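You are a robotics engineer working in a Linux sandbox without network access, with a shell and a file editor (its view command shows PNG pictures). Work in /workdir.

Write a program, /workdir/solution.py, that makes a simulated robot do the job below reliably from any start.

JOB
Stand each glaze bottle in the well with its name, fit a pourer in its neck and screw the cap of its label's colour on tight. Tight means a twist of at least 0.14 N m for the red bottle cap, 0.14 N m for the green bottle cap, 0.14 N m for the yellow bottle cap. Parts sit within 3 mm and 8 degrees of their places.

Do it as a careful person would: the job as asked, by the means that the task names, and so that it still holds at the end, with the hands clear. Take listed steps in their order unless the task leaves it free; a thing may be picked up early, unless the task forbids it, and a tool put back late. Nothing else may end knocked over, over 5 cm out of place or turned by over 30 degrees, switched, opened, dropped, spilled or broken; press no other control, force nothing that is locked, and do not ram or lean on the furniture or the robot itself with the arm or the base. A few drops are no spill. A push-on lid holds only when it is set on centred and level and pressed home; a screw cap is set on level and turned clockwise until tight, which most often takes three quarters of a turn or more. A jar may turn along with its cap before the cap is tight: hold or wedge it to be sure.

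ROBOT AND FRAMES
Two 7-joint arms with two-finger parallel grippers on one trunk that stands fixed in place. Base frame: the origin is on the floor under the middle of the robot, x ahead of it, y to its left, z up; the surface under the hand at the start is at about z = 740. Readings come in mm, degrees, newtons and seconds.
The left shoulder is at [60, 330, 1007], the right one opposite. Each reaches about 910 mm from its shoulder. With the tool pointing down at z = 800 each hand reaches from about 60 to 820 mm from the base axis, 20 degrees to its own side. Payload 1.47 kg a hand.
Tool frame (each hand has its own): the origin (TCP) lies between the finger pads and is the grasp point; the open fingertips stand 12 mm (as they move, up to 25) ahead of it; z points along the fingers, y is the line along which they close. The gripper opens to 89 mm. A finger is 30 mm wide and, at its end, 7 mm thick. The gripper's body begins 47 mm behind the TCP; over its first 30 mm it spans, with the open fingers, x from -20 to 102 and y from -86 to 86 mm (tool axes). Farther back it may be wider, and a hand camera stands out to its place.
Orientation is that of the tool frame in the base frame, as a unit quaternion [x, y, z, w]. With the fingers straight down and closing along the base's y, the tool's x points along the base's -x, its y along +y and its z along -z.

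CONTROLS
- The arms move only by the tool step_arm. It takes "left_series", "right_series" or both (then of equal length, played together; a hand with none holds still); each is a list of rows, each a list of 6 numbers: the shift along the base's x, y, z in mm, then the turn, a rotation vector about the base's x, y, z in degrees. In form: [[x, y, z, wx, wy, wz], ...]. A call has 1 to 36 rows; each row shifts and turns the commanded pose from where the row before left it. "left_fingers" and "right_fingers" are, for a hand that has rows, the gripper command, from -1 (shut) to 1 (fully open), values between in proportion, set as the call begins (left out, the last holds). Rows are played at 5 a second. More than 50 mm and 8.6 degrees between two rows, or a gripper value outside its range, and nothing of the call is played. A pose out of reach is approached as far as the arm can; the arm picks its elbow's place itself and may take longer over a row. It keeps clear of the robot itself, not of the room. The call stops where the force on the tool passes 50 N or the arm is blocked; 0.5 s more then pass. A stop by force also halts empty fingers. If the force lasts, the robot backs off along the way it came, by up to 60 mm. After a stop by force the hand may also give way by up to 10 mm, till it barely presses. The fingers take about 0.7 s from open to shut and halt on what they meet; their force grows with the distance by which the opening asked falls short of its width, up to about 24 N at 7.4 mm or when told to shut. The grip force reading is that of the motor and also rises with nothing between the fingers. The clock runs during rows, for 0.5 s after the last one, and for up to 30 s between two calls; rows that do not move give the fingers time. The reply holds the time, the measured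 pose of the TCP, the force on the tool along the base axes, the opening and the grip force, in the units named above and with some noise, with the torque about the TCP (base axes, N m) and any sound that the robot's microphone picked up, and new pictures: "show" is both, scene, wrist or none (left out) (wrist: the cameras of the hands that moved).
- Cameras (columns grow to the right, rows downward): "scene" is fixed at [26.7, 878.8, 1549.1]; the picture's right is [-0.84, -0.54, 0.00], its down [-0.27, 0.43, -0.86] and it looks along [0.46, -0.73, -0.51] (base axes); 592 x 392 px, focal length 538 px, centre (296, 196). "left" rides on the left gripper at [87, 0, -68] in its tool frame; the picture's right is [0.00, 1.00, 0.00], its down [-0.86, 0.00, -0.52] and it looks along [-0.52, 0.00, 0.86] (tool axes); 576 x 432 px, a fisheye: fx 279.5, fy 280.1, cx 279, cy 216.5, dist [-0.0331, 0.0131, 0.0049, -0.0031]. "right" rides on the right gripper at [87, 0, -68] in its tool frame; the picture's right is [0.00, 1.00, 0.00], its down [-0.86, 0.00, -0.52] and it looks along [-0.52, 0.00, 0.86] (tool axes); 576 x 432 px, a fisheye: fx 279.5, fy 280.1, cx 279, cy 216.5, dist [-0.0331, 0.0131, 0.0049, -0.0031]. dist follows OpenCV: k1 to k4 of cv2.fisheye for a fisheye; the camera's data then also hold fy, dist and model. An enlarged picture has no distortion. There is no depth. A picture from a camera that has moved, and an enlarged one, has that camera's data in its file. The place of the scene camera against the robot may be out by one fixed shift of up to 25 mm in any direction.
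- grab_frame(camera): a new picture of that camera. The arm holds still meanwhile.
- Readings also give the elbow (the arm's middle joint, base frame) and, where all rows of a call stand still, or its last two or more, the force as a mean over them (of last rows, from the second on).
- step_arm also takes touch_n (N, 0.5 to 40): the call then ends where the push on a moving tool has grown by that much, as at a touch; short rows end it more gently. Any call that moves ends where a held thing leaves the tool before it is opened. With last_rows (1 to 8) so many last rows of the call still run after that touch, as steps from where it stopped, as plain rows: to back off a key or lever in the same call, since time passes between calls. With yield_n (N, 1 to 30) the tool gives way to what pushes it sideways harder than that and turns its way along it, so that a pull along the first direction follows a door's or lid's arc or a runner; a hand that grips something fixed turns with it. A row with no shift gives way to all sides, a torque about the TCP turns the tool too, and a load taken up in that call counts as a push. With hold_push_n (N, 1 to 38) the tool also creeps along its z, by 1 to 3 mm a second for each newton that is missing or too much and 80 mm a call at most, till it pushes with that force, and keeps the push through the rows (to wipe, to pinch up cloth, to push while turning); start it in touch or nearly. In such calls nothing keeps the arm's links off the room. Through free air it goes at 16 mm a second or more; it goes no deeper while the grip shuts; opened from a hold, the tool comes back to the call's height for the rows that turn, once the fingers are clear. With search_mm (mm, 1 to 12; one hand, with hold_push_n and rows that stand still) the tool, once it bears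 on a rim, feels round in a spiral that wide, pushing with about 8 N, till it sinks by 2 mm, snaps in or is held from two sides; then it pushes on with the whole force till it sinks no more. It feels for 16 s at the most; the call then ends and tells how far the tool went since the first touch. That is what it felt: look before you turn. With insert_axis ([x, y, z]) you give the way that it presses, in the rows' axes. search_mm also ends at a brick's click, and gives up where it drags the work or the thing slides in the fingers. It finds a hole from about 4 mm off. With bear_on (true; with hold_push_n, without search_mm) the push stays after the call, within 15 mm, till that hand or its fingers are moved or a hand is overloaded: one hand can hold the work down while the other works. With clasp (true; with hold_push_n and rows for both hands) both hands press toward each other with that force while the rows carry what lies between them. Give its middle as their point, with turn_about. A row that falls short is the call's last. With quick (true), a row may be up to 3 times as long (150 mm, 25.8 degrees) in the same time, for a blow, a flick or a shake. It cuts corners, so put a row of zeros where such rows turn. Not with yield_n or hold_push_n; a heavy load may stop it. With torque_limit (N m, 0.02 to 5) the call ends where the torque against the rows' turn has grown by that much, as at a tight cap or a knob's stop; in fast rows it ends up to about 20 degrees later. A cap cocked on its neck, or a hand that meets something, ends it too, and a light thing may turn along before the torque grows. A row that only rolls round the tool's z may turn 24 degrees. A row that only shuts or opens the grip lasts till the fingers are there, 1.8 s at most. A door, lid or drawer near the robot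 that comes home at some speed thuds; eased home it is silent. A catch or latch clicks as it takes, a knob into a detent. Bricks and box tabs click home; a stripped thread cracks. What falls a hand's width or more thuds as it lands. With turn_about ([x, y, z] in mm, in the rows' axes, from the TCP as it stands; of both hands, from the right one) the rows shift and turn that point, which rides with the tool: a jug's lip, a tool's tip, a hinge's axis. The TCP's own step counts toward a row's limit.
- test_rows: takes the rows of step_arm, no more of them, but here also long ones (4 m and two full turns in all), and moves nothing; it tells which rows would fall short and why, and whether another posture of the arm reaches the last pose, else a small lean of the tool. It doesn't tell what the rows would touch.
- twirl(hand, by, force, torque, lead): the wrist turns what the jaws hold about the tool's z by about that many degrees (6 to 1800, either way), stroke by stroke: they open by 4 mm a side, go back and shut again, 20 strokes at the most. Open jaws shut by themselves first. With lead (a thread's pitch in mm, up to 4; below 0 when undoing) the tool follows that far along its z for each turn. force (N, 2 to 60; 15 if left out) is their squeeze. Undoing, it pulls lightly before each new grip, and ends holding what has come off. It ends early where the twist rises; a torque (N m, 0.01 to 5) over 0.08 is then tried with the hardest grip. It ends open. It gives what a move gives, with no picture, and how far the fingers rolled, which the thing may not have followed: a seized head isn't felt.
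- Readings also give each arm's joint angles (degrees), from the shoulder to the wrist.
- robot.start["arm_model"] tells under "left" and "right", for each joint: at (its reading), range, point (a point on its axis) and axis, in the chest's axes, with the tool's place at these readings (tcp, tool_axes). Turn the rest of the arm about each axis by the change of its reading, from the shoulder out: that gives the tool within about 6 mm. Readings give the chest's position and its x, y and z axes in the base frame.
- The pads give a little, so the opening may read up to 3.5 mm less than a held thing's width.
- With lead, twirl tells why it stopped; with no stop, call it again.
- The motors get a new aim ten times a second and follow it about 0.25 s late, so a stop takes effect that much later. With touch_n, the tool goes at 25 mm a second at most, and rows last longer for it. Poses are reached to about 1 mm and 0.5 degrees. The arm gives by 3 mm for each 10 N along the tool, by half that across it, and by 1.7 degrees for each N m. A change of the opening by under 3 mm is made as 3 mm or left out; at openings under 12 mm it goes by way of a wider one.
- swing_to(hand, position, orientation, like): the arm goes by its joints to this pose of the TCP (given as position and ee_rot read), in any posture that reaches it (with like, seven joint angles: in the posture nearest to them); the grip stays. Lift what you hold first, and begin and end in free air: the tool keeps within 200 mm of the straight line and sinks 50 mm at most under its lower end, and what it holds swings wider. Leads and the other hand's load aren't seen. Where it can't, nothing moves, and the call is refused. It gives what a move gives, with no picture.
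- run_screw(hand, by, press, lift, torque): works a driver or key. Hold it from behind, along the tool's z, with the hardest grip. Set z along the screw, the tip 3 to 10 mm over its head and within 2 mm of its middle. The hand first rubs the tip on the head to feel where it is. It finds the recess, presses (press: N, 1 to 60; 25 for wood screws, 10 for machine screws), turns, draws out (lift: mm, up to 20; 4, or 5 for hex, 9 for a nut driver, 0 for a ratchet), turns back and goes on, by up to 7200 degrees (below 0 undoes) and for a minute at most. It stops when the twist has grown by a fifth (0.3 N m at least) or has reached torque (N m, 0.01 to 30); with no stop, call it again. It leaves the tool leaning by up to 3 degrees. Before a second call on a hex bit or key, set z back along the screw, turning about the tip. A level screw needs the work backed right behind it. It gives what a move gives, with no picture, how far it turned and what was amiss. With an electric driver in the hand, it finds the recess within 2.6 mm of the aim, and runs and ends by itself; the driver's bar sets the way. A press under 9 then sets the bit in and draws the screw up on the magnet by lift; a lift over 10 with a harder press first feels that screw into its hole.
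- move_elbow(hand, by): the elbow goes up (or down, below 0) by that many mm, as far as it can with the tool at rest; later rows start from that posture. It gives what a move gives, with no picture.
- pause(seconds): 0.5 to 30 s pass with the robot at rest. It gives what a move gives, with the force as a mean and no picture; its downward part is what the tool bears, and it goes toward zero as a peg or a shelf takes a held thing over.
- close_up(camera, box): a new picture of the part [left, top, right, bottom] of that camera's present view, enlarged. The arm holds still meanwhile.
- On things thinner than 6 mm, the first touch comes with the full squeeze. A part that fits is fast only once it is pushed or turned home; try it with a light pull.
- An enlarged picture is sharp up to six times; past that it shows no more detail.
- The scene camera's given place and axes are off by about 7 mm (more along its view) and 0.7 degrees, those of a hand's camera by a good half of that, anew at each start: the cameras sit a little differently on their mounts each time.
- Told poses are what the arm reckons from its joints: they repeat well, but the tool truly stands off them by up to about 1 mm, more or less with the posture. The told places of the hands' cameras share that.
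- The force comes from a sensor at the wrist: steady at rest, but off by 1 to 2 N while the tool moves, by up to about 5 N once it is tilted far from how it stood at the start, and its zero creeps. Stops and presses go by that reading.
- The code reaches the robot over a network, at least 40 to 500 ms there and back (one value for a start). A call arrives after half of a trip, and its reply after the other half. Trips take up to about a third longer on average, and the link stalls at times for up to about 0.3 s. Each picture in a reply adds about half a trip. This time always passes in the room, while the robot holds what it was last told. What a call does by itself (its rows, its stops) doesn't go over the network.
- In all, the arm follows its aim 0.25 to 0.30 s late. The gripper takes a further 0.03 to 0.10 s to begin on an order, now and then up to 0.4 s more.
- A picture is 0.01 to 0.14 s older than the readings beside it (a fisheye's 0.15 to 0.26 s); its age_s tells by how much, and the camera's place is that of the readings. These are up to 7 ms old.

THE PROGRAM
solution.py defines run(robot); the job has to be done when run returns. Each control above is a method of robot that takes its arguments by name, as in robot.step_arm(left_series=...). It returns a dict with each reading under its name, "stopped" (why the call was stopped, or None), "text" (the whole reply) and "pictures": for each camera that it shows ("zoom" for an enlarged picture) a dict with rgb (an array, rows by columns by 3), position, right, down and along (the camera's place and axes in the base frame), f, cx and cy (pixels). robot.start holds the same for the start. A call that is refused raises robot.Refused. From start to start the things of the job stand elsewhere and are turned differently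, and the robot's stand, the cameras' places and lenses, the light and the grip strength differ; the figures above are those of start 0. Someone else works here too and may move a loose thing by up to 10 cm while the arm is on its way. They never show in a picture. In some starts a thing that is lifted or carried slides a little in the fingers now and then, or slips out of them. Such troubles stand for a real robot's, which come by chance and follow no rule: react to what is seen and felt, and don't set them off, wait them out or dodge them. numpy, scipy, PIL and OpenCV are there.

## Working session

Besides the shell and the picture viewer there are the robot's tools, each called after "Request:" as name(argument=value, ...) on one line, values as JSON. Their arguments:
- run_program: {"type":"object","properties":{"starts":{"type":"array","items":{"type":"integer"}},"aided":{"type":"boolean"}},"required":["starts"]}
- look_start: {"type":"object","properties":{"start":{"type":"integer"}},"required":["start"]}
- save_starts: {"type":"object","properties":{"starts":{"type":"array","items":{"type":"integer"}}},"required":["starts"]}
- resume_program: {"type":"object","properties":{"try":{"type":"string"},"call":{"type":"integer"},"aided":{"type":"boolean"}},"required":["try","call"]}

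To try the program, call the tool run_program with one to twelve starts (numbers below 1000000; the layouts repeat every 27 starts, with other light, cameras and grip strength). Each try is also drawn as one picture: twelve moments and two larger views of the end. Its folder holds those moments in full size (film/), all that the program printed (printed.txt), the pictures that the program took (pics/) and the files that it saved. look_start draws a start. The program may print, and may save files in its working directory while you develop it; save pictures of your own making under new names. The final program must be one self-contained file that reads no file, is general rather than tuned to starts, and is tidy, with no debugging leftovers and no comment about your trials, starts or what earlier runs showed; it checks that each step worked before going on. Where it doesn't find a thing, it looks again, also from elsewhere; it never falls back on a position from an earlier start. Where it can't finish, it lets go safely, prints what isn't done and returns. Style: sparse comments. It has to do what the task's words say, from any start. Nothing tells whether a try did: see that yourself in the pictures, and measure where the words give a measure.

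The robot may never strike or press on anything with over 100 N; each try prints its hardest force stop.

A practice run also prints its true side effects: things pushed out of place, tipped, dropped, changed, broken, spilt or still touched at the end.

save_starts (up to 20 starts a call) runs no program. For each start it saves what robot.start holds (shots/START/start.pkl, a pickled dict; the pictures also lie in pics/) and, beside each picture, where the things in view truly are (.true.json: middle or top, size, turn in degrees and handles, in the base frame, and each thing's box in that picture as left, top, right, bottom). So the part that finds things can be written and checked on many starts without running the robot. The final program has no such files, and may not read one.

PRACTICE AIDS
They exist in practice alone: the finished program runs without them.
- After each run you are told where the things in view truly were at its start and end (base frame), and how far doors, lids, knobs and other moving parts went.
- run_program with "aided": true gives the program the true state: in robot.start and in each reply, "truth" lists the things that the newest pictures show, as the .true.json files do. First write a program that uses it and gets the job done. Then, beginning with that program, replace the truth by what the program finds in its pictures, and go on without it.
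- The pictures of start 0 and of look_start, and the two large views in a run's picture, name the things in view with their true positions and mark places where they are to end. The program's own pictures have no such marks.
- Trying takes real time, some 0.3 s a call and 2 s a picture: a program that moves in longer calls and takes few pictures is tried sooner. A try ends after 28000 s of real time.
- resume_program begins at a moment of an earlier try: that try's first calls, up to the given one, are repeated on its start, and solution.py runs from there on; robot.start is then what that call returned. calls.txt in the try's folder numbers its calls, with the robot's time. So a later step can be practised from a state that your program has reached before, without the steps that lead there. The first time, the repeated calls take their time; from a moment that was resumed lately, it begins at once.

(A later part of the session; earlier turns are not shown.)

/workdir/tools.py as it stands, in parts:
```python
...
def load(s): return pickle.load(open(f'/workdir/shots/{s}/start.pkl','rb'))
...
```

```bash
cd /workdir; grep -E '#|twirl' runs/016_start0/trace.txt | cut -c1-220 | sed 's/ q \[[^]]*\]//'
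```

```text
   # calib left 0.9730517115804806 [ 88.06  -0.2  -65.8 ] [524.71 -65.49 786.33] [-0.08 -0.09 -0.07]
   # confirm red bottle [606.71 184.48] 75 0.7
   # confirm yellow cap [ 626.01 -153.94] 0 0.3
   # confirm white pourer [698.75 -72.52] 0 0.77
   # confirm white pourer [ 691.15 -149.5 ] 0 0.25
   # confirm white pourer [430.35 -79.71] 0 0.3
   # confirm white pourer [518.76 366.82] 0 0.2
   # confirm white pourer [602.54 365.89] 0 0.16
   # calib right 0.9694989106753813 [ 86.5   -3.07 -61.65] [523.87 -65.68 785.6 ] [-0.09 -0.01  0.19]
   # confirm green bottle [418.06 -78.01] 75 0.62
   # confirm yellow cap [ 621.57 -162.35] 0 1.0
   # confirm white pourer [ 524.24 -324.2 ] 0 0.78
   # confirm yellow bottle [ 710.68 -137.78] 38 0.55
   # confirm red cap [ 634.72 -313.31] 0 0.97
   # confirm green cap [ 783.42 -327.14] 0 0.96
   # confirm white pourer [ 710.71 -210.29] 0 0.84
   # confirm white pourer [ 704.62 -135.62] 0 0.27
   # confirm yellow bottle [ 709.91 -138.69] 35 0.72
   # STEP stand_bottle yellow
   # grasp yellow bottle [ 709.91 -138.69] right 2 tilt 0 open 68
   # hover yellow bottle 0.73 [ 710.94 -137.49] [ 1.02  1.2  -0.   -0.    0.   -0.27]
   # in hand yellow bottle 0.62 [-0.75 -0.17  0.79 -0.06 -0.52  0.01]
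   # in hand yellow bottle 0.61 [-0.83 -0.12  0.79 -0.05 -0.63  0.01]
   # rack 0.96 [ 0.25 -0.24 -0.01  0.    0.    0.06]
   # seat yellow bottle [0.32 0.67 0.39]
   # STEP stand_bottle green
   # grasp green bottle [418.06 -78.01] right 4 tilt 0 open 68
   # hover green bottle 0.74 [418.34 -77.52] [ 0.28  0.49 -0.   -0.    0.   -3.36]
   # in hand green bottle 0.61 [-0.75 -0.2   0.88 -0.02 -0.41 -0.01]
   # in hand green bottle 0.64 [-0.71 -0.2   0.9  -0.03 -0.31 -0.01]
   # rack 0.96 [ 0.17  0.09 -0.03  0.    0.    0.11]
   # seat green bottle [0.66 0.76 0.73]
   # STEP stand_bottle red
   # grasp red bottle [606.71 184.48] right 15 tilt 10 open 68
   # hover red bottle 0.73 [606.08 184.68] [-0.64  0.2  -0.   -0.    0.   -0.51]
   # in hand red bottle 0.6 [-0.34 -0.09  0.77 -0.02 -0.37 -0.  ]
   # in hand red bottle 0.46 [ 0.38 -0.18 -1.62 -0.   -3.74 -0.01]
   # rack 0.9 [ 0.37  0.37 -0.02  0.    0.    0.02]
   # seat red bottle [0.52 0.15 0.55]
   # STEP fit_pourer yellow
   # grasp white pourer [ 524.24 -324.2 ] right 12 tilt 10 open 34
   # hover white pourer 0.86 [ 524.13 -323.47] [-0.11  0.73 -0.   -0.    0.   -0.  ]
   # in hand white pourer 0.93 [ 0.15 -0.15  0.19 -0.   -1.09  0.  ]
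   # in hand white pourer 0.68 [-0.59 -0.12  0.95 -0.   -0.73  0.  ]
   # locate yellow bottle 0.81 [ 0.24 -0.02  0.   -0.    0.    0.55]
   # seat white pourer [ 0.62 -0.22  0.49]
   # STEP fit_pourer green
   # grasp white pourer [698.75 -72.52] right 0 tilt 0 open 34
   # hover white pourer 0.82 [697.87 -71.94] [-0.88  0.58  0.   -0.    0.   -0.  ]
   # in hand white pourer 0.92 [-0.01  0.02  0.39  0.   -0.69  0.  ]
   # in hand white pourer 0.76 [-4.21  0.07  3.57  0.   -6.66  0.  ]
   # locate green bottle 0.95 [0.3  0.72 0.   0.   0.   0.84]
   # seat white pourer [ 0.94 -0.03  0.33]
   # STEP fit_pourer red
   # grasp white pourer [ 710.71 -210.29] right 0 tilt 0 open 34
   # hover white pourer 0.8 [ 710.9  -209.68] [ 0.18  0.61 -0.   -0.    0.   -0.  ]
   # in hand white pourer 0.87 [-0.26 -0.07  0.53 -0.   -0.6  -0.  ]
   # in hand white pourer 0.72 [-4.67  0.03  3.82 -0.   -7.82 -0.  ]
   # locate red bottle 0.96 [0.59 0.13 0.   0.   0.   0.81]
   # seat white pourer [0.74 0.29 0.35]
   # STEP set_cap yellow
   # grasp yellow cap [ 621.57 -162.35] right 0 tilt 0 open 55.5
   # hover yellow cap 1.0 [ 622.88 -161.86] [ 1.3   0.49  0.    0.   -0.   -0.  ]
   # in hand yellow cap 0.83 [ 0.41  0.01 -0.18  0.    0.03  0.  ]
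   # in hand yellow cap 0.82 [ 0.16 -0.03 -0.06  0.01  0.74 -0.  ]
   # locate yellow pourer 0.83 [ 0.71  0.17  0.   -0.    0.   -0.  ]
   # seat yellow cap [0.43 0.41 0.39]
   # STEP set_cap green
   # grasp green cap [ 783.42 -327.14] right 10 tilt 10 open 55.5
   # hover green cap 0.99 [ 784.18 -326.49] [ 0.77  0.66  0.    0.   -0.   -0.  ]
   # in hand green cap 0.66 [  6.15  -0.14  -3.18   0.   -11.48   0.  ]
   # in hand green cap 0.71 [  5.86  -0.11  -3.06   0.   -10.86   0.  ]
   # locate green pourer 0.72 [ 0.88 -0.02  0.   -0.   -0.   -0.  ]
   # seat green cap [-0.65 -0.16  0.55]
   # STEP set_cap red
   # grasp red cap [ 634.72 -313.31] right 10 tilt 10 open 55.5
   # hover red cap 1.0 [ 634.9  -312.34] [ 0.18  0.97  0.   -0.   -0.   -0.  ]
   # in hand red cap 0.73 [ 0.91 -0.09 -0.02  0.   -1.09 -0.  ]
   # in hand red cap 0.78 [ 0.91 -0.08 -0.02  0.   -1.32 -0.  ]
   # locate red pourer 0.92 [ 0.3   0.48  0.   -0.   -0.   -0.  ]
   # seat red cap [-0.12  0.3   0.66]
   # STEP tighten_cap yellow
   # locate yellow cap 0.97 [-0.53  0.48  0.    0.   -0.   -0.  ]
279 twirl r {'by': 1400, 'force': 15, 'torque': 0.25, 'lead': 3.0} 411.0 [523.5, -145.5, 901.9] F [0.8, -0.4, 0.3] M [0.04, 0.12, -0.01] w 50.5 fingers rolled: 1050.0 strokes: 7
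   # locate yellow cap 1.0 [-0.31  0.13  0.   -0.    0.   -0.  ]
   # STEP tighten_cap green
   # locate green cap 1.0 [-1.04  0.11  0.    0.   -0.   -0.  ]
288 twirl r {'by': 1400, 'force': 15, 'torque': 0.25, 'lead': 3.0} 485.4 [524.7, -64.7, 902.1] F [0.3, -0.1, 0.3] M [0.02, 0.04, 0.0] w 50.8 fingers rolled: 1060.0 strokes: 7
   # locate green cap 1.0 [ 0.02 -0.63  0.   -0.    0.   -0.  ]
   # STEP tighten_cap red
   # locate red cap 1.0 [-0.71  0.17  0.    0.   -0.   -0.  ]
300 twirl r {'by': 1400, 'force': 15, 'torque': 0.25, 'lead': 3.0} 563.0 [524.3, 14.2, 901.3] F [0.0, -0.6, -0.2] M [0.08, -0.01, 0.0] w 50.5 fingers rolled: 1060.0 strokes: 7
   # locate red cap 1.0 [ 0.28 -0.65  0.   -0.    0.   -0.  ]
```

View /workdir/runs/016_start0/film.png

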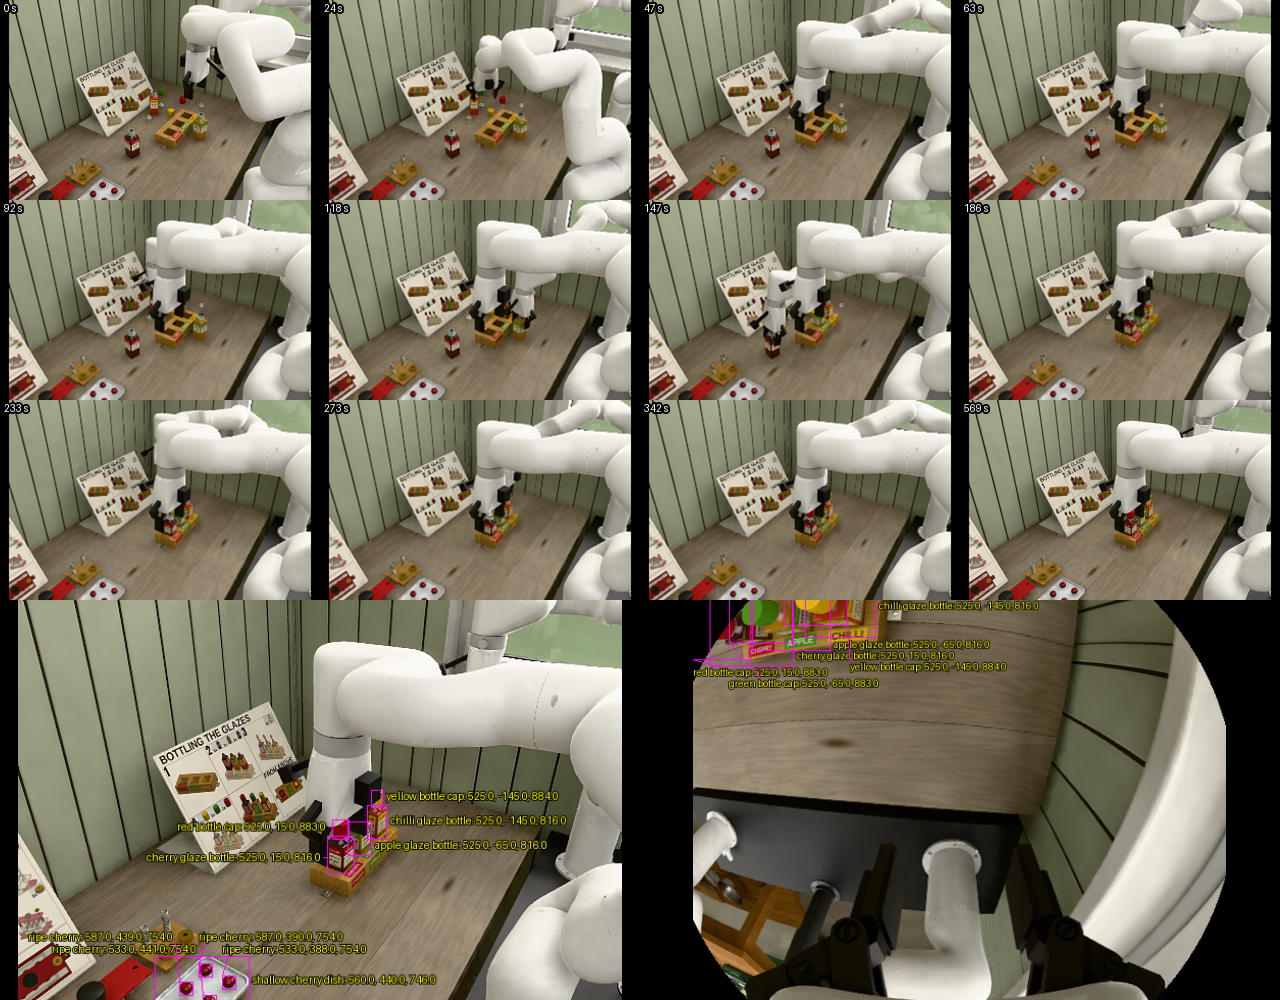

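Request:
run_program(starts=[1,2,3,4,5,6,7,8,9,10,11,12], aided=true)

```text
start 1: the program crashed; ended at 13 s after 5 calls; force stops 0; side effects: none; picture: runs/017_start1/film.png
truly, at the start (base frame, mm): cherry glaze bottle middle [400.0, 39.0, 804.0], turned -38.0 degrees; white pourer middle [469.0, -361.0, 752.0], turned 20.0 degrees; apple glaze bottle middle [664.0, 18.0, 804.0], turned 105.0 degrees; white pourer middle [698.0, -164.0, 752.0], turned -43.0 degrees; chilli glaze bottle middle [561.0, 83.0, 804.0], turned 103.0 degrees; white pourer middle [618.0, -351.0, 752.0], turned -141.0 degrees; red bottle cap middle [685.0, -385.0, 757.0], turned 109.0 degrees; green bottle cap middle [543.0, -492.0, 757.0], turned -155.0 degrees; yellow bottle cap middle [612.0, -407.0, 757.0], turned -27.0 degrees; ripe cherry middle [533.0, 288.0, 754.0], turned -115.0 degrees; ripe cherry middle [587.0, 289.0, 754.0], turned 44.0 degrees; brass thumb nut middle [673.0, 252.0, 759.0], turned -90.0 degrees; ripe cherry middle [533.0, 340.0, 754.0], turned 178.0 degrees; coil spring middle [725.0, 252.0, 777.0], turned -90.0 degrees; shallow cherry dish middle [560.0, 340.0, 746.0], turned -90.0 degrees; ripe cherry middle [587.0, 339.0, 754.0], turned -23.0 degrees
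truly, at the end (base frame, mm): cherry glaze bottle middle [400.0, 39.0, 804.0], turned -38.0 degrees; white pourer middle [469.0, -361.0, 752.0], turned 20.0 degrees; apple glaze bottle middle [664.0, 18.0, 804.0], turned 105.0 degrees; white pourer middle [698.0, -164.0, 752.0], turned -43.0 degrees; chilli glaze bottle middle [561.0, 83.0, 804.0], turned 103.0 degrees; white pourer middle [618.0, -351.0, 752.0], turned -141.0 degrees; red bottle cap middle [685.0, -385.0, 757.0], turned 109.0 degrees; green bottle cap middle [543.0, -492.0, 757.0], turned -155.0 degrees; yellow bottle cap middle [612.0, -407.0, 757.0], turned -27.0 degrees; bottling leaflet middle [863.0, -194.0, 873.0], turned -87.0 degrees
Traceback (most recent call last):
  File "solution.py", line 1170, in run
    try: _run(REC)
         ~~~~^^^^^
  File "solution.py", line 1135, in run
    job.work()
    ~~~~~~~~^^
  File "solution.py", line 1113, in work
    self.survey()
    ~~~~~~~~~~~^^
  File "solution.py", line 947, in survey
    hand.calibrate()
    ~~~~~~~~~~~~~~^^
  File "solution.py", line 873, in calibrate
    self.travel(pose(position, pointing(heading - self.linkage.sense * roll, tilt)))
    ~~~~~~~~~~~^^^^^^^^^^^^^^^^^^^^^^^^^^^^^^^^^^^^^^^^^^^^^^^^^^^^^^^^^^^^^^^^^^^^^
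  File "solution.py", line 810, in travel
    raise Setback(f"the {self.name} hand has no free way to {goal[:3, 3].round()}")
<run_path>.Setback: the left hand has no free way to [ 462. -198.  945.]

start 2: the program ran to its end; ended at 693 s after 307 calls; force stops 0; side effects: none; picture: runs/017_start2/film.png
truly, at the start (base frame, mm): cherry glaze bottle middle [779.0, 61.0, 804.0], turned -122.0 degrees; white pourer middle [795.0, -503.0, 752.0], turned 20.0 degrees; apple glaze bottle middle [621.0, 26.0, 804.0], turned -85.0 degrees; white pourer middle [748.0, -481.0, 752.0], turned -135.0 degrees; chilli glaze bottle middle [631.0, 117.0, 804.0], turned 63.0 degrees; white pourer middle [726.0, -167.0, 752.0], turned 150.0 degrees; red bottle cap middle [614.0, -368.0, 757.0], turned 106.0 degrees; green bottle cap middle [694.0, -355.0, 757.0], turned 89.0 degrees; yellow bottle cap middle [652.0, -95.0, 757.0], turned 88.0 degrees; ripe cherry middle [583.0, 288.0, 754.0], turned -115.0 degrees; ripe cherry middle [583.0, 341.0, 754.0], turned 178.0 degrees; bottling leaflet middle [874.0, -208.0, 873.0], turned -94.0 degrees; ripe cherry middle [637.0, 290.0, 754.0], turned 44.0 degrees; shallow cherry dish middle [610.0, 340.0, 746.0], turned -90.0 degrees; ripe cherry middle [637.0, 339.0, 754.0], turned -23.0 degrees; ripe cherry middle [584.0, 393.0, 754.0], turned 111.0 degrees
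truly, at the end (base frame, mm): cherry glaze bottle middle [575.0, -85.0, 816.0], turned 88.0 degrees; white pourer middle [575.0, -165.0, 883.0], turned 89.0 degrees; apple glaze bottle middle [575.0, -165.0, 816.0], turned -2.0 degrees; white pourer middle [575.0, -85.0, 883.0], turned 165.0 degrees; chilli glaze bottle middle [575.0, -245.0, 816.0], turned -2.0 degrees; white pourer middle [575.0, -245.0, 883.0], turned 149.0 degrees; red bottle cap middle [575.0, -85.0, 883.0], turned 148.0 degrees; green bottle cap middle [575.0, -165.0, 883.0], turned 95.0 degrees; yellow bottle cap middle [575.0, -245.0, 883.0], turned 102.0 degrees; ripe cherry middle [583.0, 288.0, 754.0], turned -115.0 degrees; ripe cherry middle [583.0, 341.0, 754.0], turned 178.0 degrees; ripe cherry middle [584.0, 393.0, 754.0], turned 111.0 degrees; shallow cherry dish middle [610.0, 340.0, 746.0], turned -90.0 degrees; ripe cherry middle [637.0, 290.0, 754.0], turned 44.0 degrees; ripe cherry middle [637.0, 339.0, 754.0], turned -23.0 degrees; ripe cherry middle [636.0, 390.0, 754.0], turned -90.0 degrees
fit_pourer green the fingers missed the white pourer
done 12

start 3: the program ran to its end; ended at 616 s after 300 calls; force stops 0; side effects: none; picture: runs/017_start3/film.png
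truly, at the start (base frame, mm): cherry glaze bottle middle [358.0, 9.0, 804.0], turned -39.0 degrees; white pourer middle [401.0, -107.0, 752.0], turned 88.0 degrees; apple glaze bottle middle [688.0, 41.0, 804.0], turned -49.0 degrees; white pourer middle [646.0, -268.0, 752.0], turned -54.0 degrees; chilli glaze bottle middle [550.0, 114.0, 804.0], turned 50.0 degrees; white pourer middle [617.0, -341.0, 752.0], turned 113.0 degrees; red bottle cap middle [715.0, -114.0, 757.0], turned -174.0 degrees; green bottle cap middle [692.0, -423.0, 757.0], turned -54.0 degrees; yellow bottle cap middle [647.0, -149.0, 757.0], turned -144.0 degrees; ripe cherry middle [533.0, 338.0, 754.0], turned -115.0 degrees; ripe cherry middle [587.0, 340.0, 754.0], turned 44.0 degrees; ripe cherry middle [533.0, 391.0, 754.0], turned 178.0 degrees; shallow cherry dish middle [560.0, 390.0, 746.0], turned -90.0 degrees; brass thumb nut middle [673.0, 302.0, 759.0], turned -90.0 degrees; ripe cherry middle [587.0, 389.0, 754.0], turned -23.0 degrees; ripe cherry middle [534.0, 443.0, 754.0], turned 111.0 degrees
truly, at the end (base frame, mm): cherry glaze bottle middle [525.0, -35.0, 816.0], turned -2.0 degrees; white pourer middle [525.0, -114.0, 883.0], turned 87.0 degrees; apple glaze bottle middle [525.0, -115.0, 816.0], turned -2.0 degrees; white pourer middle [526.0, -195.0, 883.0], turned -56.0 degrees; chilli glaze bottle middle [525.0, -195.0, 816.0], turned -2.0 degrees; white pourer middle [526.0, -35.0, 883.0], turned 112.0 degrees; red bottle cap middle [525.0, -35.0, 883.0], turned 118.0 degrees; green bottle cap middle [525.0, -115.0, 883.0], turned -113.0 degrees; yellow bottle cap middle [525.0, -195.0, 884.0], turned -113.0 degrees; ripe cherry middle [533.0, 338.0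, 754.0], turned -115.0 degrees; ripe cherry middle [533.0, 391.0, 754.0], turned 178.0 degrees; ripe cherry middle [534.0, 443.0, 754.0], turned 111.0 degrees; ripe cherry middle [587.0, 340.0, 754.0], turned 44.0 degrees; shallow cherry dish middle [560.0, 390.0, 746.0], turned -90.0 degrees; ripe cherry middle [587.0, 389.0, 754.0], turned -23.0 degrees; ripe cherry middle [585.0, 440.0, 754.0], turned -90.0 degrees
done 12

start 4: the program ran to its end; ended at 177 s after 136 calls; force stops 0; side effects: none; picture: runs/017_start4/film.png
truly, at the start (base frame, mm): cherry glaze bottle middle [740.0, 162.0, 804.0], turned 137.0 degrees; white pourer middle [782.0, -242.0, 752.0], turned 13.0 degrees; apple glaze bottle middle [719.0, 33.0, 804.0], turned -128.0 degrees; white pourer middle [421.0, -155.0, 752.0], turned 74.0 degrees; chilli glaze bottle middle [711.0, -77.0, 804.0], turned -114.0 degrees; white pourer middle [638.0, -179.0, 752.0], turned -118.0 degrees; red bottle cap middle [719.0, -182.0, 757.0], turned 57.0 degrees; green bottle cap middle [844.0, -394.0, 757.0], turned 34.0 degrees; yellow bottle cap middle [492.0, -304.0, 757.0], turned 56.0 degrees; ripe cherry middle [583.0, 388.0, 754.0], turned -115.0 degrees; ripe cherry middle [637.0, 390.0, 754.0], turned 44.0 degrees; ripe cherry middle [583.0, 441.0, 754.0], turned 178.0 degrees; brass thumb nut middle [723.0, 352.0, 759.0], turned -90.0 degrees; shallow cherry dish middle [610.0, 440.0, 746.0], turned -90.0 degrees; ripe cherry middle [637.0, 439.0, 754.0], turned -23.0 degrees
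truly, at the end (base frame, mm): cherry glaze bottle middle [740.0, 162.0, 804.0], turned 137.0 degrees; white pourer middle [782.0, -242.0, 752.0], turned 13.0 degrees; apple glaze bottle middle [575.0, -65.0, 816.0], turned -90.0 degrees; white pourer middle [421.0, -155.0, 752.0], turned 74.0 degrees; chilli glaze bottle middle [575.0, -145.0, 816.0], turned -90.0 degrees; white pourer middle [638.0, -179.0, 752.0], turned -118.0 degrees; red bottle cap middle [719.0, -182.0, 757.0], turned 57.0 degrees; green bottle cap middle [844.0, -394.0, 757.0], turned 34.0 degrees; yellow bottle cap middle [492.0, -304.0, 757.0], turned 56.0 degrees; ripe cherry middle [583.0, 388.0, 754.0], turned -115.0 degrees; ripe cherry middle [583.0, 441.0, 754.0], turned 178.0 degrees; ripe cherry middle [637.0, 390.0, 754.0], turned 44.0 degrees; ripe cherry middle [584.0, 493.0, 754.0], turned 111.0 degrees; shallow cherry dish middle [610.0, 440.0, 746.0], turned -90.0 degrees; ripe cherry middle [637.0, 439.0, 754.0], turned -23.0 degrees
stand_bottle red the red bottle is not where it was
stand_bottle red the red bottle is not where it was
stand_bottle red the red bottle is not where it was
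fit_pourer yellow no hand can take the white pourer to its place
fit_pourer green no hand can take the white pourer to its place
fit_pourer yellow no hand can take the white pourer to its place
fit_pourer green no hand can take the white pourer to its place
fit_pourer yellow no hand can take the white pourer to its place
fit_pourer green no hand can take the white pourer to its place
done 2

start 5: the program ran to its end; ended at 287 s after 192 calls; force stops 0; side effects: gb pourer2 is still touched; picture: runs/017_start5/film.png
truly, at the start (base frame, mm): cherry glaze bottle middle [608.0, 86.0, 804.0], turned 70.0 degrees; white pourer middle [422.0, -220.0, 752.0], turned -78.0 degrees; apple glaze bottle middle [495.0, -13.0, 804.0], turned -36.0 degrees; white pourer middle [688.0, -87.0, 752.0], turned -136.0 degrees; chilli glaze bottle middle [600.0, 215.0, 804.0], turned 150.0 degrees; white pourer middle [612.0, -370.0, 752.0], turned -30.0 degrees; red bottle cap middle [452.0, -360.0, 757.0], turned 78.0 degrees; green bottle cap middle [388.0, -146.0, 757.0], turned 146.0 degrees; yellow bottle cap middle [475.0, -150.0, 757.0], turned -1.0 degrees
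truly, at the end (base frame, mm): cherry glaze bottle middle [575.0, -35.0, 816.0], turned 90.0 degrees; white pourer middle [575.0, -196.0, 883.0], turned -77.0 degrees; apple glaze bottle middle [576.0, -115.0, 816.0], turned 0.0 degrees; white pourer middle [575.0, -116.0, 883.0], turned -136.0 degrees; chilli glaze bottle middle [575.0, -195.0, 816.0], turned 90.0 degrees; white pourer middle [574.0, -36.0, 928.0], turned -29.0 degrees; red bottle cap middle [452.0, -360.0, 757.0], turned 78.0 degrees; green bottle cap middle [388.0, -146.0, 757.0], turned 146.0 degrees; yellow bottle cap middle [475.0, -150.0, 757.0], turned -1.0 degrees; bottling leaflet middle [881.0, -82.0, 873.0], turned -102.0 degrees; ripe cherry middle [583.0, 338.0, 754.0], turned -115.0 degrees; ripe cherry middle [583.0, 391.0, 754.0], turned 178.0 degrees; ripe cherry middle [584.0, 443.0, 754.0], turned 111.0 degrees; brass thumb nut middle [723.0, 302.0, 759.0], turned -90.0 degrees; shallow cherry dish middle [610.0, 390.0, 746.0], turned -90.0 degrees; ripe cherry middle [637.0, 340.0, 754.0], turned 44.0 degrees
fit_pourer red the white pourer does not go in
done 5

start 6: the program ran to its end; ended at 679 s after 304 calls; force stops 0; side effects: none; picture: runs/017_start6/film.png
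truly, at the start (base frame, mm): cherry glaze bottle middle [631.0, 251.0, 804.0], turned 119.0 degrees; white pourer middle [707.0, -281.0, 752.0], turned 99.0 degrees; apple glaze bottle middle [690.0, 163.0, 804.0], turned -65.0 degrees; white pourer middle [482.0, -89.0, 752.0], turned -115.0 degrees; chilli glaze bottle middle [505.0, 97.0, 804.0], turned -67.0 degrees; white pourer middle [656.0, -392.0, 752.0], turned -145.0 degrees; red bottle cap middle [751.0, -185.0, 757.0], turned 142.0 degrees; green bottle cap middle [713.0, -107.0, 757.0], turned 175.0 degrees; yellow bottle cap middle [681.0, -41.0, 757.0], turned 87.0 degrees; ripe cherry middle [583.0, 388.0, 754.0], turned -115.0 degrees; ripe cherry middle [637.0, 389.0, 754.0], turned 44.0 degrees; brass thumb nut middle [723.0, 352.0, 759.0], turned -90.0 degrees; ripe cherry middle [583.0, 440.0, 754.0], turned 178.0 degrees; ripe cherry middle [637.0, 439.0, 754.0], turned -23.0 degrees; shallow cherry dish middle [610.0, 440.0, 746.0], turned -90.0 degrees; brass thumb nut middle [723.0, 404.0, 759.0], turned -90.0 degrees
truly, at the end (base frame, mm): cherry glaze bottle middle [575.0, 15.0, 816.0], turned 88.0 degrees; white pourer middle [575.0, -64.0, 883.0], turned 97.0 degrees; apple glaze bottle middle [575.0, -65.0, 816.0], turned 178.0 degrees; white pourer middle [575.0, -145.0, 883.0], turned -116.0 degrees; chilli glaze bottle middle [575.0, -145.0, 816.0], turned -92.0 degrees; white pourer middle [575.0, 15.0, 883.0], turned -84.0 degrees; red bottle cap middle [575.0, 15.0, 883.0], turned -147.0 degrees; green bottle cap middle [575.0, -65.0, 883.0], turned -84.0 degrees; yellow bottle cap middle [575.0, -145.0, 884.0], turned 111.0 degrees; ripe cherry middle [583.0, 388.0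, 754.0], turned -115.0 degrees; ripe cherry middle [583.0, 440.0, 754.0], turned 178.0 degrees; ripe cherry middle [637.0, 389.0, 754.0], turned 44.0 degrees; ripe cherry middle [584.0, 493.0, 754.0], turned 111.0 degrees; shallow cherry dish middle [610.0, 440.0, 746.0], turned -90.0 degrees; ripe cherry middle [637.0, 439.0, 754.0], turned -23.0 degrees
set_cap red the fingers missed the red cap
set_cap red the red cap is not where it was
done 12

start 7: the program ran to its end; ended at 186 s after 135 calls; force stops 0; side effects: gb chilli is still touched; picture: runs/017_start7/film.png
truly, at the start (base frame, mm): cherry glaze bottle middle [575.0, 153.0, 804.0], turned 5.0 degrees; white pourer middle [719.0, -156.0, 752.0], turned 107.0 degrees; apple glaze bottle middle [690.0, 78.0, 804.0], turned 141.0 degrees; white pourer middle [455.0, -169.0, 752.0], turned -142.0 degrees; chilli glaze bottle middle [786.0, 31.0, 804.0], turned 164.0 degrees; white pourer middle [784.0, -247.0, 752.0], turned -152.0 degrees; red bottle cap middle [661.0, -277.0, 757.0], turned -179.0 degrees; green bottle cap middle [572.0, -342.0, 757.0], turned -108.0 degrees; yellow bottle cap middle [703.0, -82.0, 757.0], turned -40.0 degrees; ripe cherry middle [583.0, 388.0, 754.0], turned -115.0 degrees; ripe cherry middle [637.0, 390.0, 754.0], turned 44.0 degrees; ripe cherry middle [583.0, 441.0, 754.0], turned 178.0 degrees; shallow cherry dish middle [610.0, 440.0, 746.0], turned -90.0 degrees; ripe cherry middle [637.0, 439.0, 754.0], turned -23.0 degrees; brass thumb nut middle [723.0, 352.0, 759.0], turned -90.0 degrees
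truly, at the end (base frame, mm): cherry glaze bottle middle [576.0, 15.0, 816.0], turned -90.0 degrees; white pourer middle [719.0, -156.0, 752.0], turned 107.0 degrees; apple glaze bottle middle [576.0, -64.0, 816.0], turned 180.0 degrees; white pourer middle [455.0, -169.0, 752.0], turned -142.0 degrees; chilli glaze bottle middle [574.0, -145.0, 890.0], turned 90.0 degrees; white pourer middle [784.0, -247.0, 752.0], turned -152.0 degrees; red bottle cap middle [661.0, -277.0, 757.0], turned -179.0 degrees; green bottle cap middle [572.0, -342.0, 757.0], turned -108.0 degrees; yellow bottle cap middle [703.0, -82.0, 757.0], turned -40.0 degrees; bottling leaflet middle [929.0, -65.0, 873.0], turned -90.0 degrees
stand_bottle yellow the yellow bottle is not where it was
stand_bottle yellow the yellow bottle does not go in
done 2

start 8: the program ran to its end; ended at 125 s after 99 calls; force stops 0; side effects: gb apple is still touched; picture: runs/017_start8/film.png
truly, at the start (base frame, mm): cherry glaze bottle middle [652.0, 33.0, 804.0], turned -153.0 degrees; white pourer middle [881.0, -469.0, 752.0], turned 84.0 degrees; apple glaze bottle middle [772.0, 26.0, 804.0], turned -22.0 degrees; white pourer middle [545.0, -407.0, 752.0], turned 156.0 degrees; chilli glaze bottle middle [452.0, -169.0, 804.0], turned 75.0 degrees; white pourer middle [676.0, -174.0, 752.0], turned -142.0 degrees; red bottle cap middle [719.0, -241.0, 757.0], turned 7.0 degrees; green bottle cap middle [669.0, -119.0, 757.0], turned 174.0 degrees; yellow bottle cap middle [646.0, -472.0, 757.0], turned 134.0 degrees; ripe cherry middle [583.0, 288.0, 754.0], turned -115.0 degrees; ripe cherry middle [637.0, 290.0, 754.0], turned 44.0 degrees; ripe cherry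 middle [583.0, 341.0, 754.0], turned 178.0 degrees; brass thumb nut middle [723.0, 252.0, 759.0], turned -90.0 degrees; shallow cherry dish middle [610.0, 340.0, 746.0], turned -90.0 degrees; ripe cherry middle [637.0, 339.0, 754.0], turned -23.0 degrees; ripe cherry middle [584.0, 393.0, 754.0], turned 111.0 degrees
truly, at the end (base frame, mm): cherry glaze bottle middle [652.0, 33.0, 804.0], turned -153.0 degrees; white pourer middle [881.0, -469.0, 752.0], turned 84.0 degrees; apple glaze bottle middle [772.0, 25.0, 834.0], turned -22.0 degrees; white pourer middle [545.0, -407.0, 752.0], turned 156.0 degrees; chilli glaze bottle middle [576.0, -245.0, 816.0], turned 90.0 degrees; white pourer middle [676.0, -174.0, 752.0], turned -142.0 degrees; red bottle cap middle [719.0, -241.0, 757.0], turned 7.0 degrees; green bottle cap middle [669.0, -119.0, 757.0], turned 174.0 degrees; yellow bottle cap middle [646.0, -472.0, 757.0], turned 134.0 degrees; bottling leaflet middle [929.0, -165.0, 873.0], turned -90.0 degrees; coil spring middle [775.0, 252.0, 777.0], turned -90.0 degrees; brass thumb nut middle [723.0, 252.0, 759.0], turned -90.0 degrees; peg board middle [750.0, 278.0, 753.0], turned -90.0 degrees; brass thumb nut middle [723.0, 304.0, 759.0], turned -90.0 degrees; ripe cherry middle [637.0, 290.0, 754.0], turned 44.0 degrees; ripe cherry middle [583.0, 288.0, 754.0], turned -115.0 degrees
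stand_bottle green there is no free way for the green bottle
done 1

start 9: the program ran to its end; ended at 174 s after 107 calls; force stops 0; side effects: gb apple is still touched; picture: runs/017_start9/film.png
truly, at the start (base frame, mm): cherry glaze bottle middle [501.0, 160.0, 804.0], turned -178.0 degrees; white pourer middle [688.0, -451.0, 752.0], turned 78.0 degrees; apple glaze bottle middle [694.0, -24.0, 804.0], turned -117.0 degrees; white pourer middle [750.0, -155.0, 752.0], turned -71.0 degrees; chilli glaze bottle middle [667.0, 192.0, 804.0], turned -95.0 degrees; white pourer middle [543.0, -376.0, 752.0], turned -61.0 degrees; red bottle cap middle [516.0, -255.0, 757.0], turned 154.0 degrees; green bottle cap middle [681.0, -173.0, 757.0], turned 17.0 degrees; yellow bottle cap middle [701.0, -357.0, 757.0], turned -178.0 degrees; bottling leaflet middle [921.0, -150.0, 873.0], turned -91.0 degrees
truly, at the end (base frame, mm): cherry glaze bottle middle [501.0, 160.0, 804.0], turned -178.0 degrees; white pourer middle [688.0, -451.0, 752.0], turned 78.0 degrees; apple glaze bottle middle [575.0, -116.0, 862.0], turned 180.0 degrees; white pourer middle [750.0, -155.0, 752.0], turned -71.0 degrees; chilli glaze bottle middle [575.0, -196.0, 816.0], turned -180.0 degrees; white pourer middle [543.0, -376.0, 752.0], turned -61.0 degrees; red bottle cap middle [516.0, -255.0, 757.0], turned 154.0 degrees; green bottle cap middle [681.0, -173.0, 757.0], turned 17.0 degrees; yellow bottle cap middle [701.0, -357.0, 757.0], turned -178.0 degrees; bottling leaflet middle [921.0, -150.0, 873.0], turned -91.0 degrees
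stand_bottle green the green bottle does not go in
done 1

start 10: the program ran to its end; ended at 236 s after 182 calls; force stops 0; side effects: none; picture: runs/017_start10/film.png
truly, at the start (base frame, mm): cherry glaze bottle middle [582.0, 192.0, 804.0], turned -154.0 degrees; white pourer middle [473.0, -125.0, 752.0], turned 71.0 degrees; apple glaze bottle middle [478.0, 166.0, 804.0], turned -23.0 degrees; white pourer middle [673.0, -20.0, 752.0], turned 27.0 degrees; chilli glaze bottle middle [718.0, 41.0, 804.0], turned -101.0 degrees; white pourer middle [699.0, -240.0, 752.0], turned -139.0 degrees; red bottle cap middle [725.0, -297.0, 757.0], turned -147.0 degrees; green bottle cap middle [743.0, -427.0, 757.0], turned -38.0 degrees; yellow bottle cap middle [810.0, -391.0, 757.0], turned 98.0 degrees; ripe cherry middle [583.0, 388.0, 754.0], turned -115.0 degrees; ripe cherry middle [637.0, 390.0, 754.0], turned 44.0 degrees; ripe cherry middle [583.0, 441.0, 754.0], turned 178.0 degrees
truly, at the end (base frame, mm): cherry glaze bottle middle [575.0, 16.0, 816.0], turned -90.0 degrees; white pourer middle [576.0, -146.0, 883.0], turned 69.0 degrees; apple glaze bottle middle [575.0, -65.0, 816.0], turned -90.0 degrees; white pourer middle [576.0, -65.0, 883.0], turned 25.0 degrees; chilli glaze bottle middle [576.0, -145.0, 816.0], turned -90.0 degrees; white pourer middle [699.0, -240.0, 752.0], turned -139.0 degrees; red bottle cap middle [725.0, -297.0, 757.0], turned -147.0 degrees; green bottle cap middle [743.0, -427.0, 757.0], turned -38.0 degrees; yellow bottle cap middle [810.0, -391.0, 757.0], turned 98.0 degrees; ripe cherry middle [583.0, 388.0, 754.0], turned -115.0 degrees; ripe cherry middle [583.0, 441.0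, 754.0], turned 178.0 degrees; ripe cherry middle [637.0, 390.0, 754.0], turned 44.0 degrees; ripe cherry middle [584.0, 493.0, 754.0], turned 111.0 degrees; shallow cherry dish middle [610.0, 440.0, 746.0], turned -90.0 degrees; ripe cherry middle [637.0, 439.0, 754.0], turned -23.0 degrees
fit_pourer red no hand can take the white pourer to its place
fit_pourer red no hand can take the white pourer to its place
fit_pourer red no hand can take the white pourer to its place
set_cap yellow no hand can take the yellow cap to its place
set_cap green no hand can take the green cap to its place
set_cap yellow no hand can take the yellow cap to its place
set_cap green no hand can take the green cap to its place
set_cap yellow no hand can take the yellow cap to its place
set_cap green no hand can take the green cap to its place
done 5

start 11: the program crashed; ended at 12 s after 5 calls; force stops 0; side effects: none; picture: runs/017_start11/film.png
truly, at the start (base frame, mm): cherry glaze bottle middle [693.0, -259.0, 804.0], turned 102.0 degrees; white pourer middle [615.0, -187.0, 752.0], turned 142.0 degrees; apple glaze bottle middle [549.0, 53.0, 804.0], turned -101.0 degrees; white pourer middle [730.0, -583.0, 752.0], turned 159.0 degrees; chilli glaze bottle middle [612.0, -65.0, 804.0], turned 4.0 degrees; white pourer middle [664.0, -405.0, 752.0], turned -179.0 degrees; red bottle cap middle [409.0, -314.0, 757.0], turned 34.0 degrees; green bottle cap middle [563.0, -466.0, 757.0], turned -143.0 degrees; yellow bottle cap middle [498.0, -474.0, 757.0], turned 44.0 degrees; ripe cherry middle [533.0, 238.0, 754.0], turned -115.0 degrees; brass thumb nut middle [673.0, 202.0, 759.0], turned -90.0 degrees; ripe cherry middle [587.0, 239.0, 754.0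], turned 44.0 degrees; coil spring middle [725.0, 202.0, 777.0], turned -90.0 degrees; brass thumb nut middle [673.0, 254.0, 759.0], turned -90.0 degrees; ripe cherry middle [533.0, 290.0, 754.0], turned 178.0 degrees; peg board middle [700.0, 228.0, 753.0], turned -90.0 degrees
truly, at the end (base frame, mm): cherry glaze bottle middle [693.0, -259.0, 804.0], turned 102.0 degrees; white pourer middle [615.0, -187.0, 752.0], turned 142.0 degrees; apple glaze bottle middle [549.0, 53.0, 804.0], turned -101.0 degrees; white pourer middle [730.0, -583.0, 752.0], turned 159.0 degrees; chilli glaze bottle middle [612.0, -65.0, 804.0], turned 4.0 degrees; white pourer middle [664.0, -405.0, 752.0], turned -179.0 degrees; red bottle cap middle [409.0, -314.0, 757.0], turned 34.0 degrees; green bottle cap middle [563.0, -466.0, 757.0], turned -143.0 degrees; yellow bottle cap middle [498.0, -474.0, 757.0], turned 44.0 degrees; bottling leaflet middle [863.0, -207.0, 873.0], turned -89.0 degrees
Traceback (most recent call last):
  File "solution.py", line 1170, in run
    try: _run(REC)
         ~~~~^^^^^
  File "solution.py", line 1135, in run
    job.work()
    ~~~~~~~~^^
  File "solution.py", line 1113, in work
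    self.survey()
    ~~~~~~~~~~~^^
  File "solution.py", line 947, in survey
    hand.calibrate()
    ~~~~~~~~~~~~~~^^
  File "solution.py", line 873, in calibrate
    self.travel(pose(position, pointing(heading - self.linkage.sense * roll, tilt)))
    ~~~~~~~~~~~^^^^^^^^^^^^^^^^^^^^^^^^^^^^^^^^^^^^^^^^^^^^^^^^^^^^^^^^^^^^^^^^^^^^^
  File "solution.py", line 810, in travel
    raise Setback(f"the {self.name} hand has no free way to {goal[:3, 3].round()}")
<run_path>.Setback: the left hand has no free way to [ 436. -217.  945.]

start 12: the program ran to its end; ended at 642 s after 283 calls; force stops 0; side effects: none; picture: runs/017_start12/film.png
truly, at the start (base frame, mm): cherry glaze bottle middle [610.0, 184.0, 804.0], turned 62.0 degrees; white pourer middle [715.0, 54.0, 752.0], turned -145.0 degrees; apple glaze bottle middle [690.0, -28.0, 804.0], turned 119.0 degrees; white pourer middle [789.0, -134.0, 752.0], turned 173.0 degrees; chilli glaze bottle middle [731.0, -108.0, 804.0], turned 166.0 degrees; white pourer middle [689.0, -397.0, 752.0], turned -146.0 degrees; red bottle cap middle [667.0, -172.0, 757.0], turned 163.0 degrees; green bottle cap middle [813.0, -319.0, 757.0], turned -170.0 degrees; yellow bottle cap middle [631.0, -266.0, 757.0], turned -161.0 degrees; ripe cherry middle [583.0, 388.0, 754.0], turned -115.0 degrees; ripe cherry middle [637.0, 390.0, 754.0], turned 44.0 degrees
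truly, at the end (base frame, mm): cherry glaze bottle middle [575.0, 15.0, 816.0], turned 88.0 degrees; white pourer middle [575.0, -65.0, 883.0], turned -150.0 degrees; apple glaze bottle middle [575.0, -65.0, 816.0], turned 178.0 degrees; chilli glaze bottle middle [575.0, -145.0, 816.0], turned 178.0 degrees; white pourer middle [575.0, 15.0, 883.0], turned 1.0 degrees; red bottle cap middle [575.0, 15.0, 883.0], turned -125.0 degrees; green bottle cap middle [575.0, -65.0, 883.0], turned 145.0 degrees; yellow bottle cap middle [575.0, -145.0, 883.0], turned -139.0 degrees; ripe cherry middle [583.0, 388.0, 754.0], turned -115.0 degrees; ripe cherry middle [583.0, 441.0, 754.0], turned 178.0 degrees; ripe cherry middle [637.0, 390.0, 754.0], turned 44.0 degrees; ripe cherry middle [584.0, 493.0, 754.0], turned 111.0 degrees; shallow cherry dish middle [610.0, 440.0, 746.0], turned -90.0 degrees; ripe cherry middle [637.0, 439.0, 754.0], turned -23.0 degrees
done 12
```

```bash
cd /workdir && cat > moved.py <<'E'
import sys,pickle,glob,numpy as np
for f in sorted(glob.glob(f'/workdir/runs/{sys.argv[1]}*/log.pkl')):
    D=pickle.load(open(f,'rb')); seen={}
    for t in D['start']['truth']: seen.setdefault(t['name'],[]).append(np.array(t['centre']))
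    for n,c,r in D['log']:
        for t in r['truth'] or []:
            if not t['name'].endswith(('bottle','cap','pourer')): continue
            p=np.array(t['centre']); L=seen.setdefault(t['name'],[])
            if (t['foot_top_z'][0]<745 or t['tilt']>2) and (not L or min(np.linalg.norm(p-q) for q in L)>1.9):
                print(f.split('/')[-2],'call',list(r['pictures'].values())[0]['call'],t['name'],t['centre'],'yaw',t['yaw'],'tilt',t['tilt']); L.append(p)
E
python3 moved.py 017; grep -h calib runs/017*/trace.txt | cut -c1-130 | awk '{$1="";$2="";$4=substr($4,1,4);print}' | tr -s ' '
```

```text
017_start2 call 172 white pourer [745.0, -480.0, 752.0] yaw -136.0 tilt 0
017_start6 call 248 red bottle cap [660.0, -173.0, 757.0] yaw 143.0 tilt 0
017_start9 call 103 apple glaze bottle [575.0, -115.0, 862.0] yaw -179.0 tilt 3
 left 0.97 [ 85.18 -1.22 -65.41] [575.04 -64.89 785.86] [-0.05 -0.07 -0.02]
 right 0.96 [ 92.54 0.51 -73.85] [574.89 -64.99 785.76] [ 0. -0.03 0.07]
 left 0.97 [ 85.88 -1.67 -68.58] [574.98 -63.98 785.46] [ 0.05 -0.04 0.06]
 right 0.96 [ 86.88 -0.27 -72.42] [574.95 -64.11 786.73] [ 0.02 -0.04 0.12]
 left 0.95 [ 85.48 -2.3 -61.24] [ 574.49 -164.99 786.13] [-0.01 -0.04 -0.07]
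 right 0.96 [ 90.07 -1.16 -67.42] [ 575.25 -165.01 786. ] [ 0.02 -0.04 -0.1 ]
 left 0.97 [ 81.88 -4.34 -62.16] [ 524.33 -114.52 785.16] [ 0.03 -0.06 -0.13]
 right 0.95 [ 89.13 2.58 -71.12] [ 525.18 -115.16 785.65] [-0.04 -0.04 0.03]
 left 0.95 [ 90.47 -1.02 -70.55] [574.9 -65.56 786.32] [-0.1 -0.08 -0.05]
 right 0.95 [ 83.68 -2.77 -68.58] [575.08 -65.14 786.14] [-0.03 -0.03 0.09]
 left 0.97 [ 83.88 1.34 -63.48] [ 574.73 -114.97 785.76] [-0.05 -0.02 -0.08]
 right 0.97 [ 84.81 0.23 -68.74] [ 574.79 -115.64 785.23] [-0.11 -0.03 0.08]
 left 0.95 [ 84.48 1.93 -61.79] [574.77 -65.05 786.31] [-0.04 -0.06 0.01]
 right 0.97 [ 80.71 1.58 -66.3 ] [573.9 -64.89 785.62] [-0.01 -0. 0.06]
 left 0.97 [ 88.27 0.21 -74.2 ] [575.02 -64.22 785.93] [ 0.04 -0.06 -0.05]
 right 0.96 [ 82.96 -1.6 -58.1 ] [575.2 -65.4 785.98] [ 0.02 -0.07 0.01]
 left 0.97 [ 88.62 -0.61 -68.44] [ 574.62 -164.78 786.26] [-0.04 -0.05 -0.01]
 right 0.94 [ 87.09 1.21 -69.48] [ 575.92 -165.84 786.39] [ 0. -0.07 -0.14]
 left 0.96 [ 87.91 -3.24 -67.25] [ 575.2 -114.78 786.02] [-0.02 -0.06 -0.06]
 right 0.91 [ 84.29 2.04 -60.85] [ 576.02 -114.59 787.07] [-0.03 -0.14 0.29]
```

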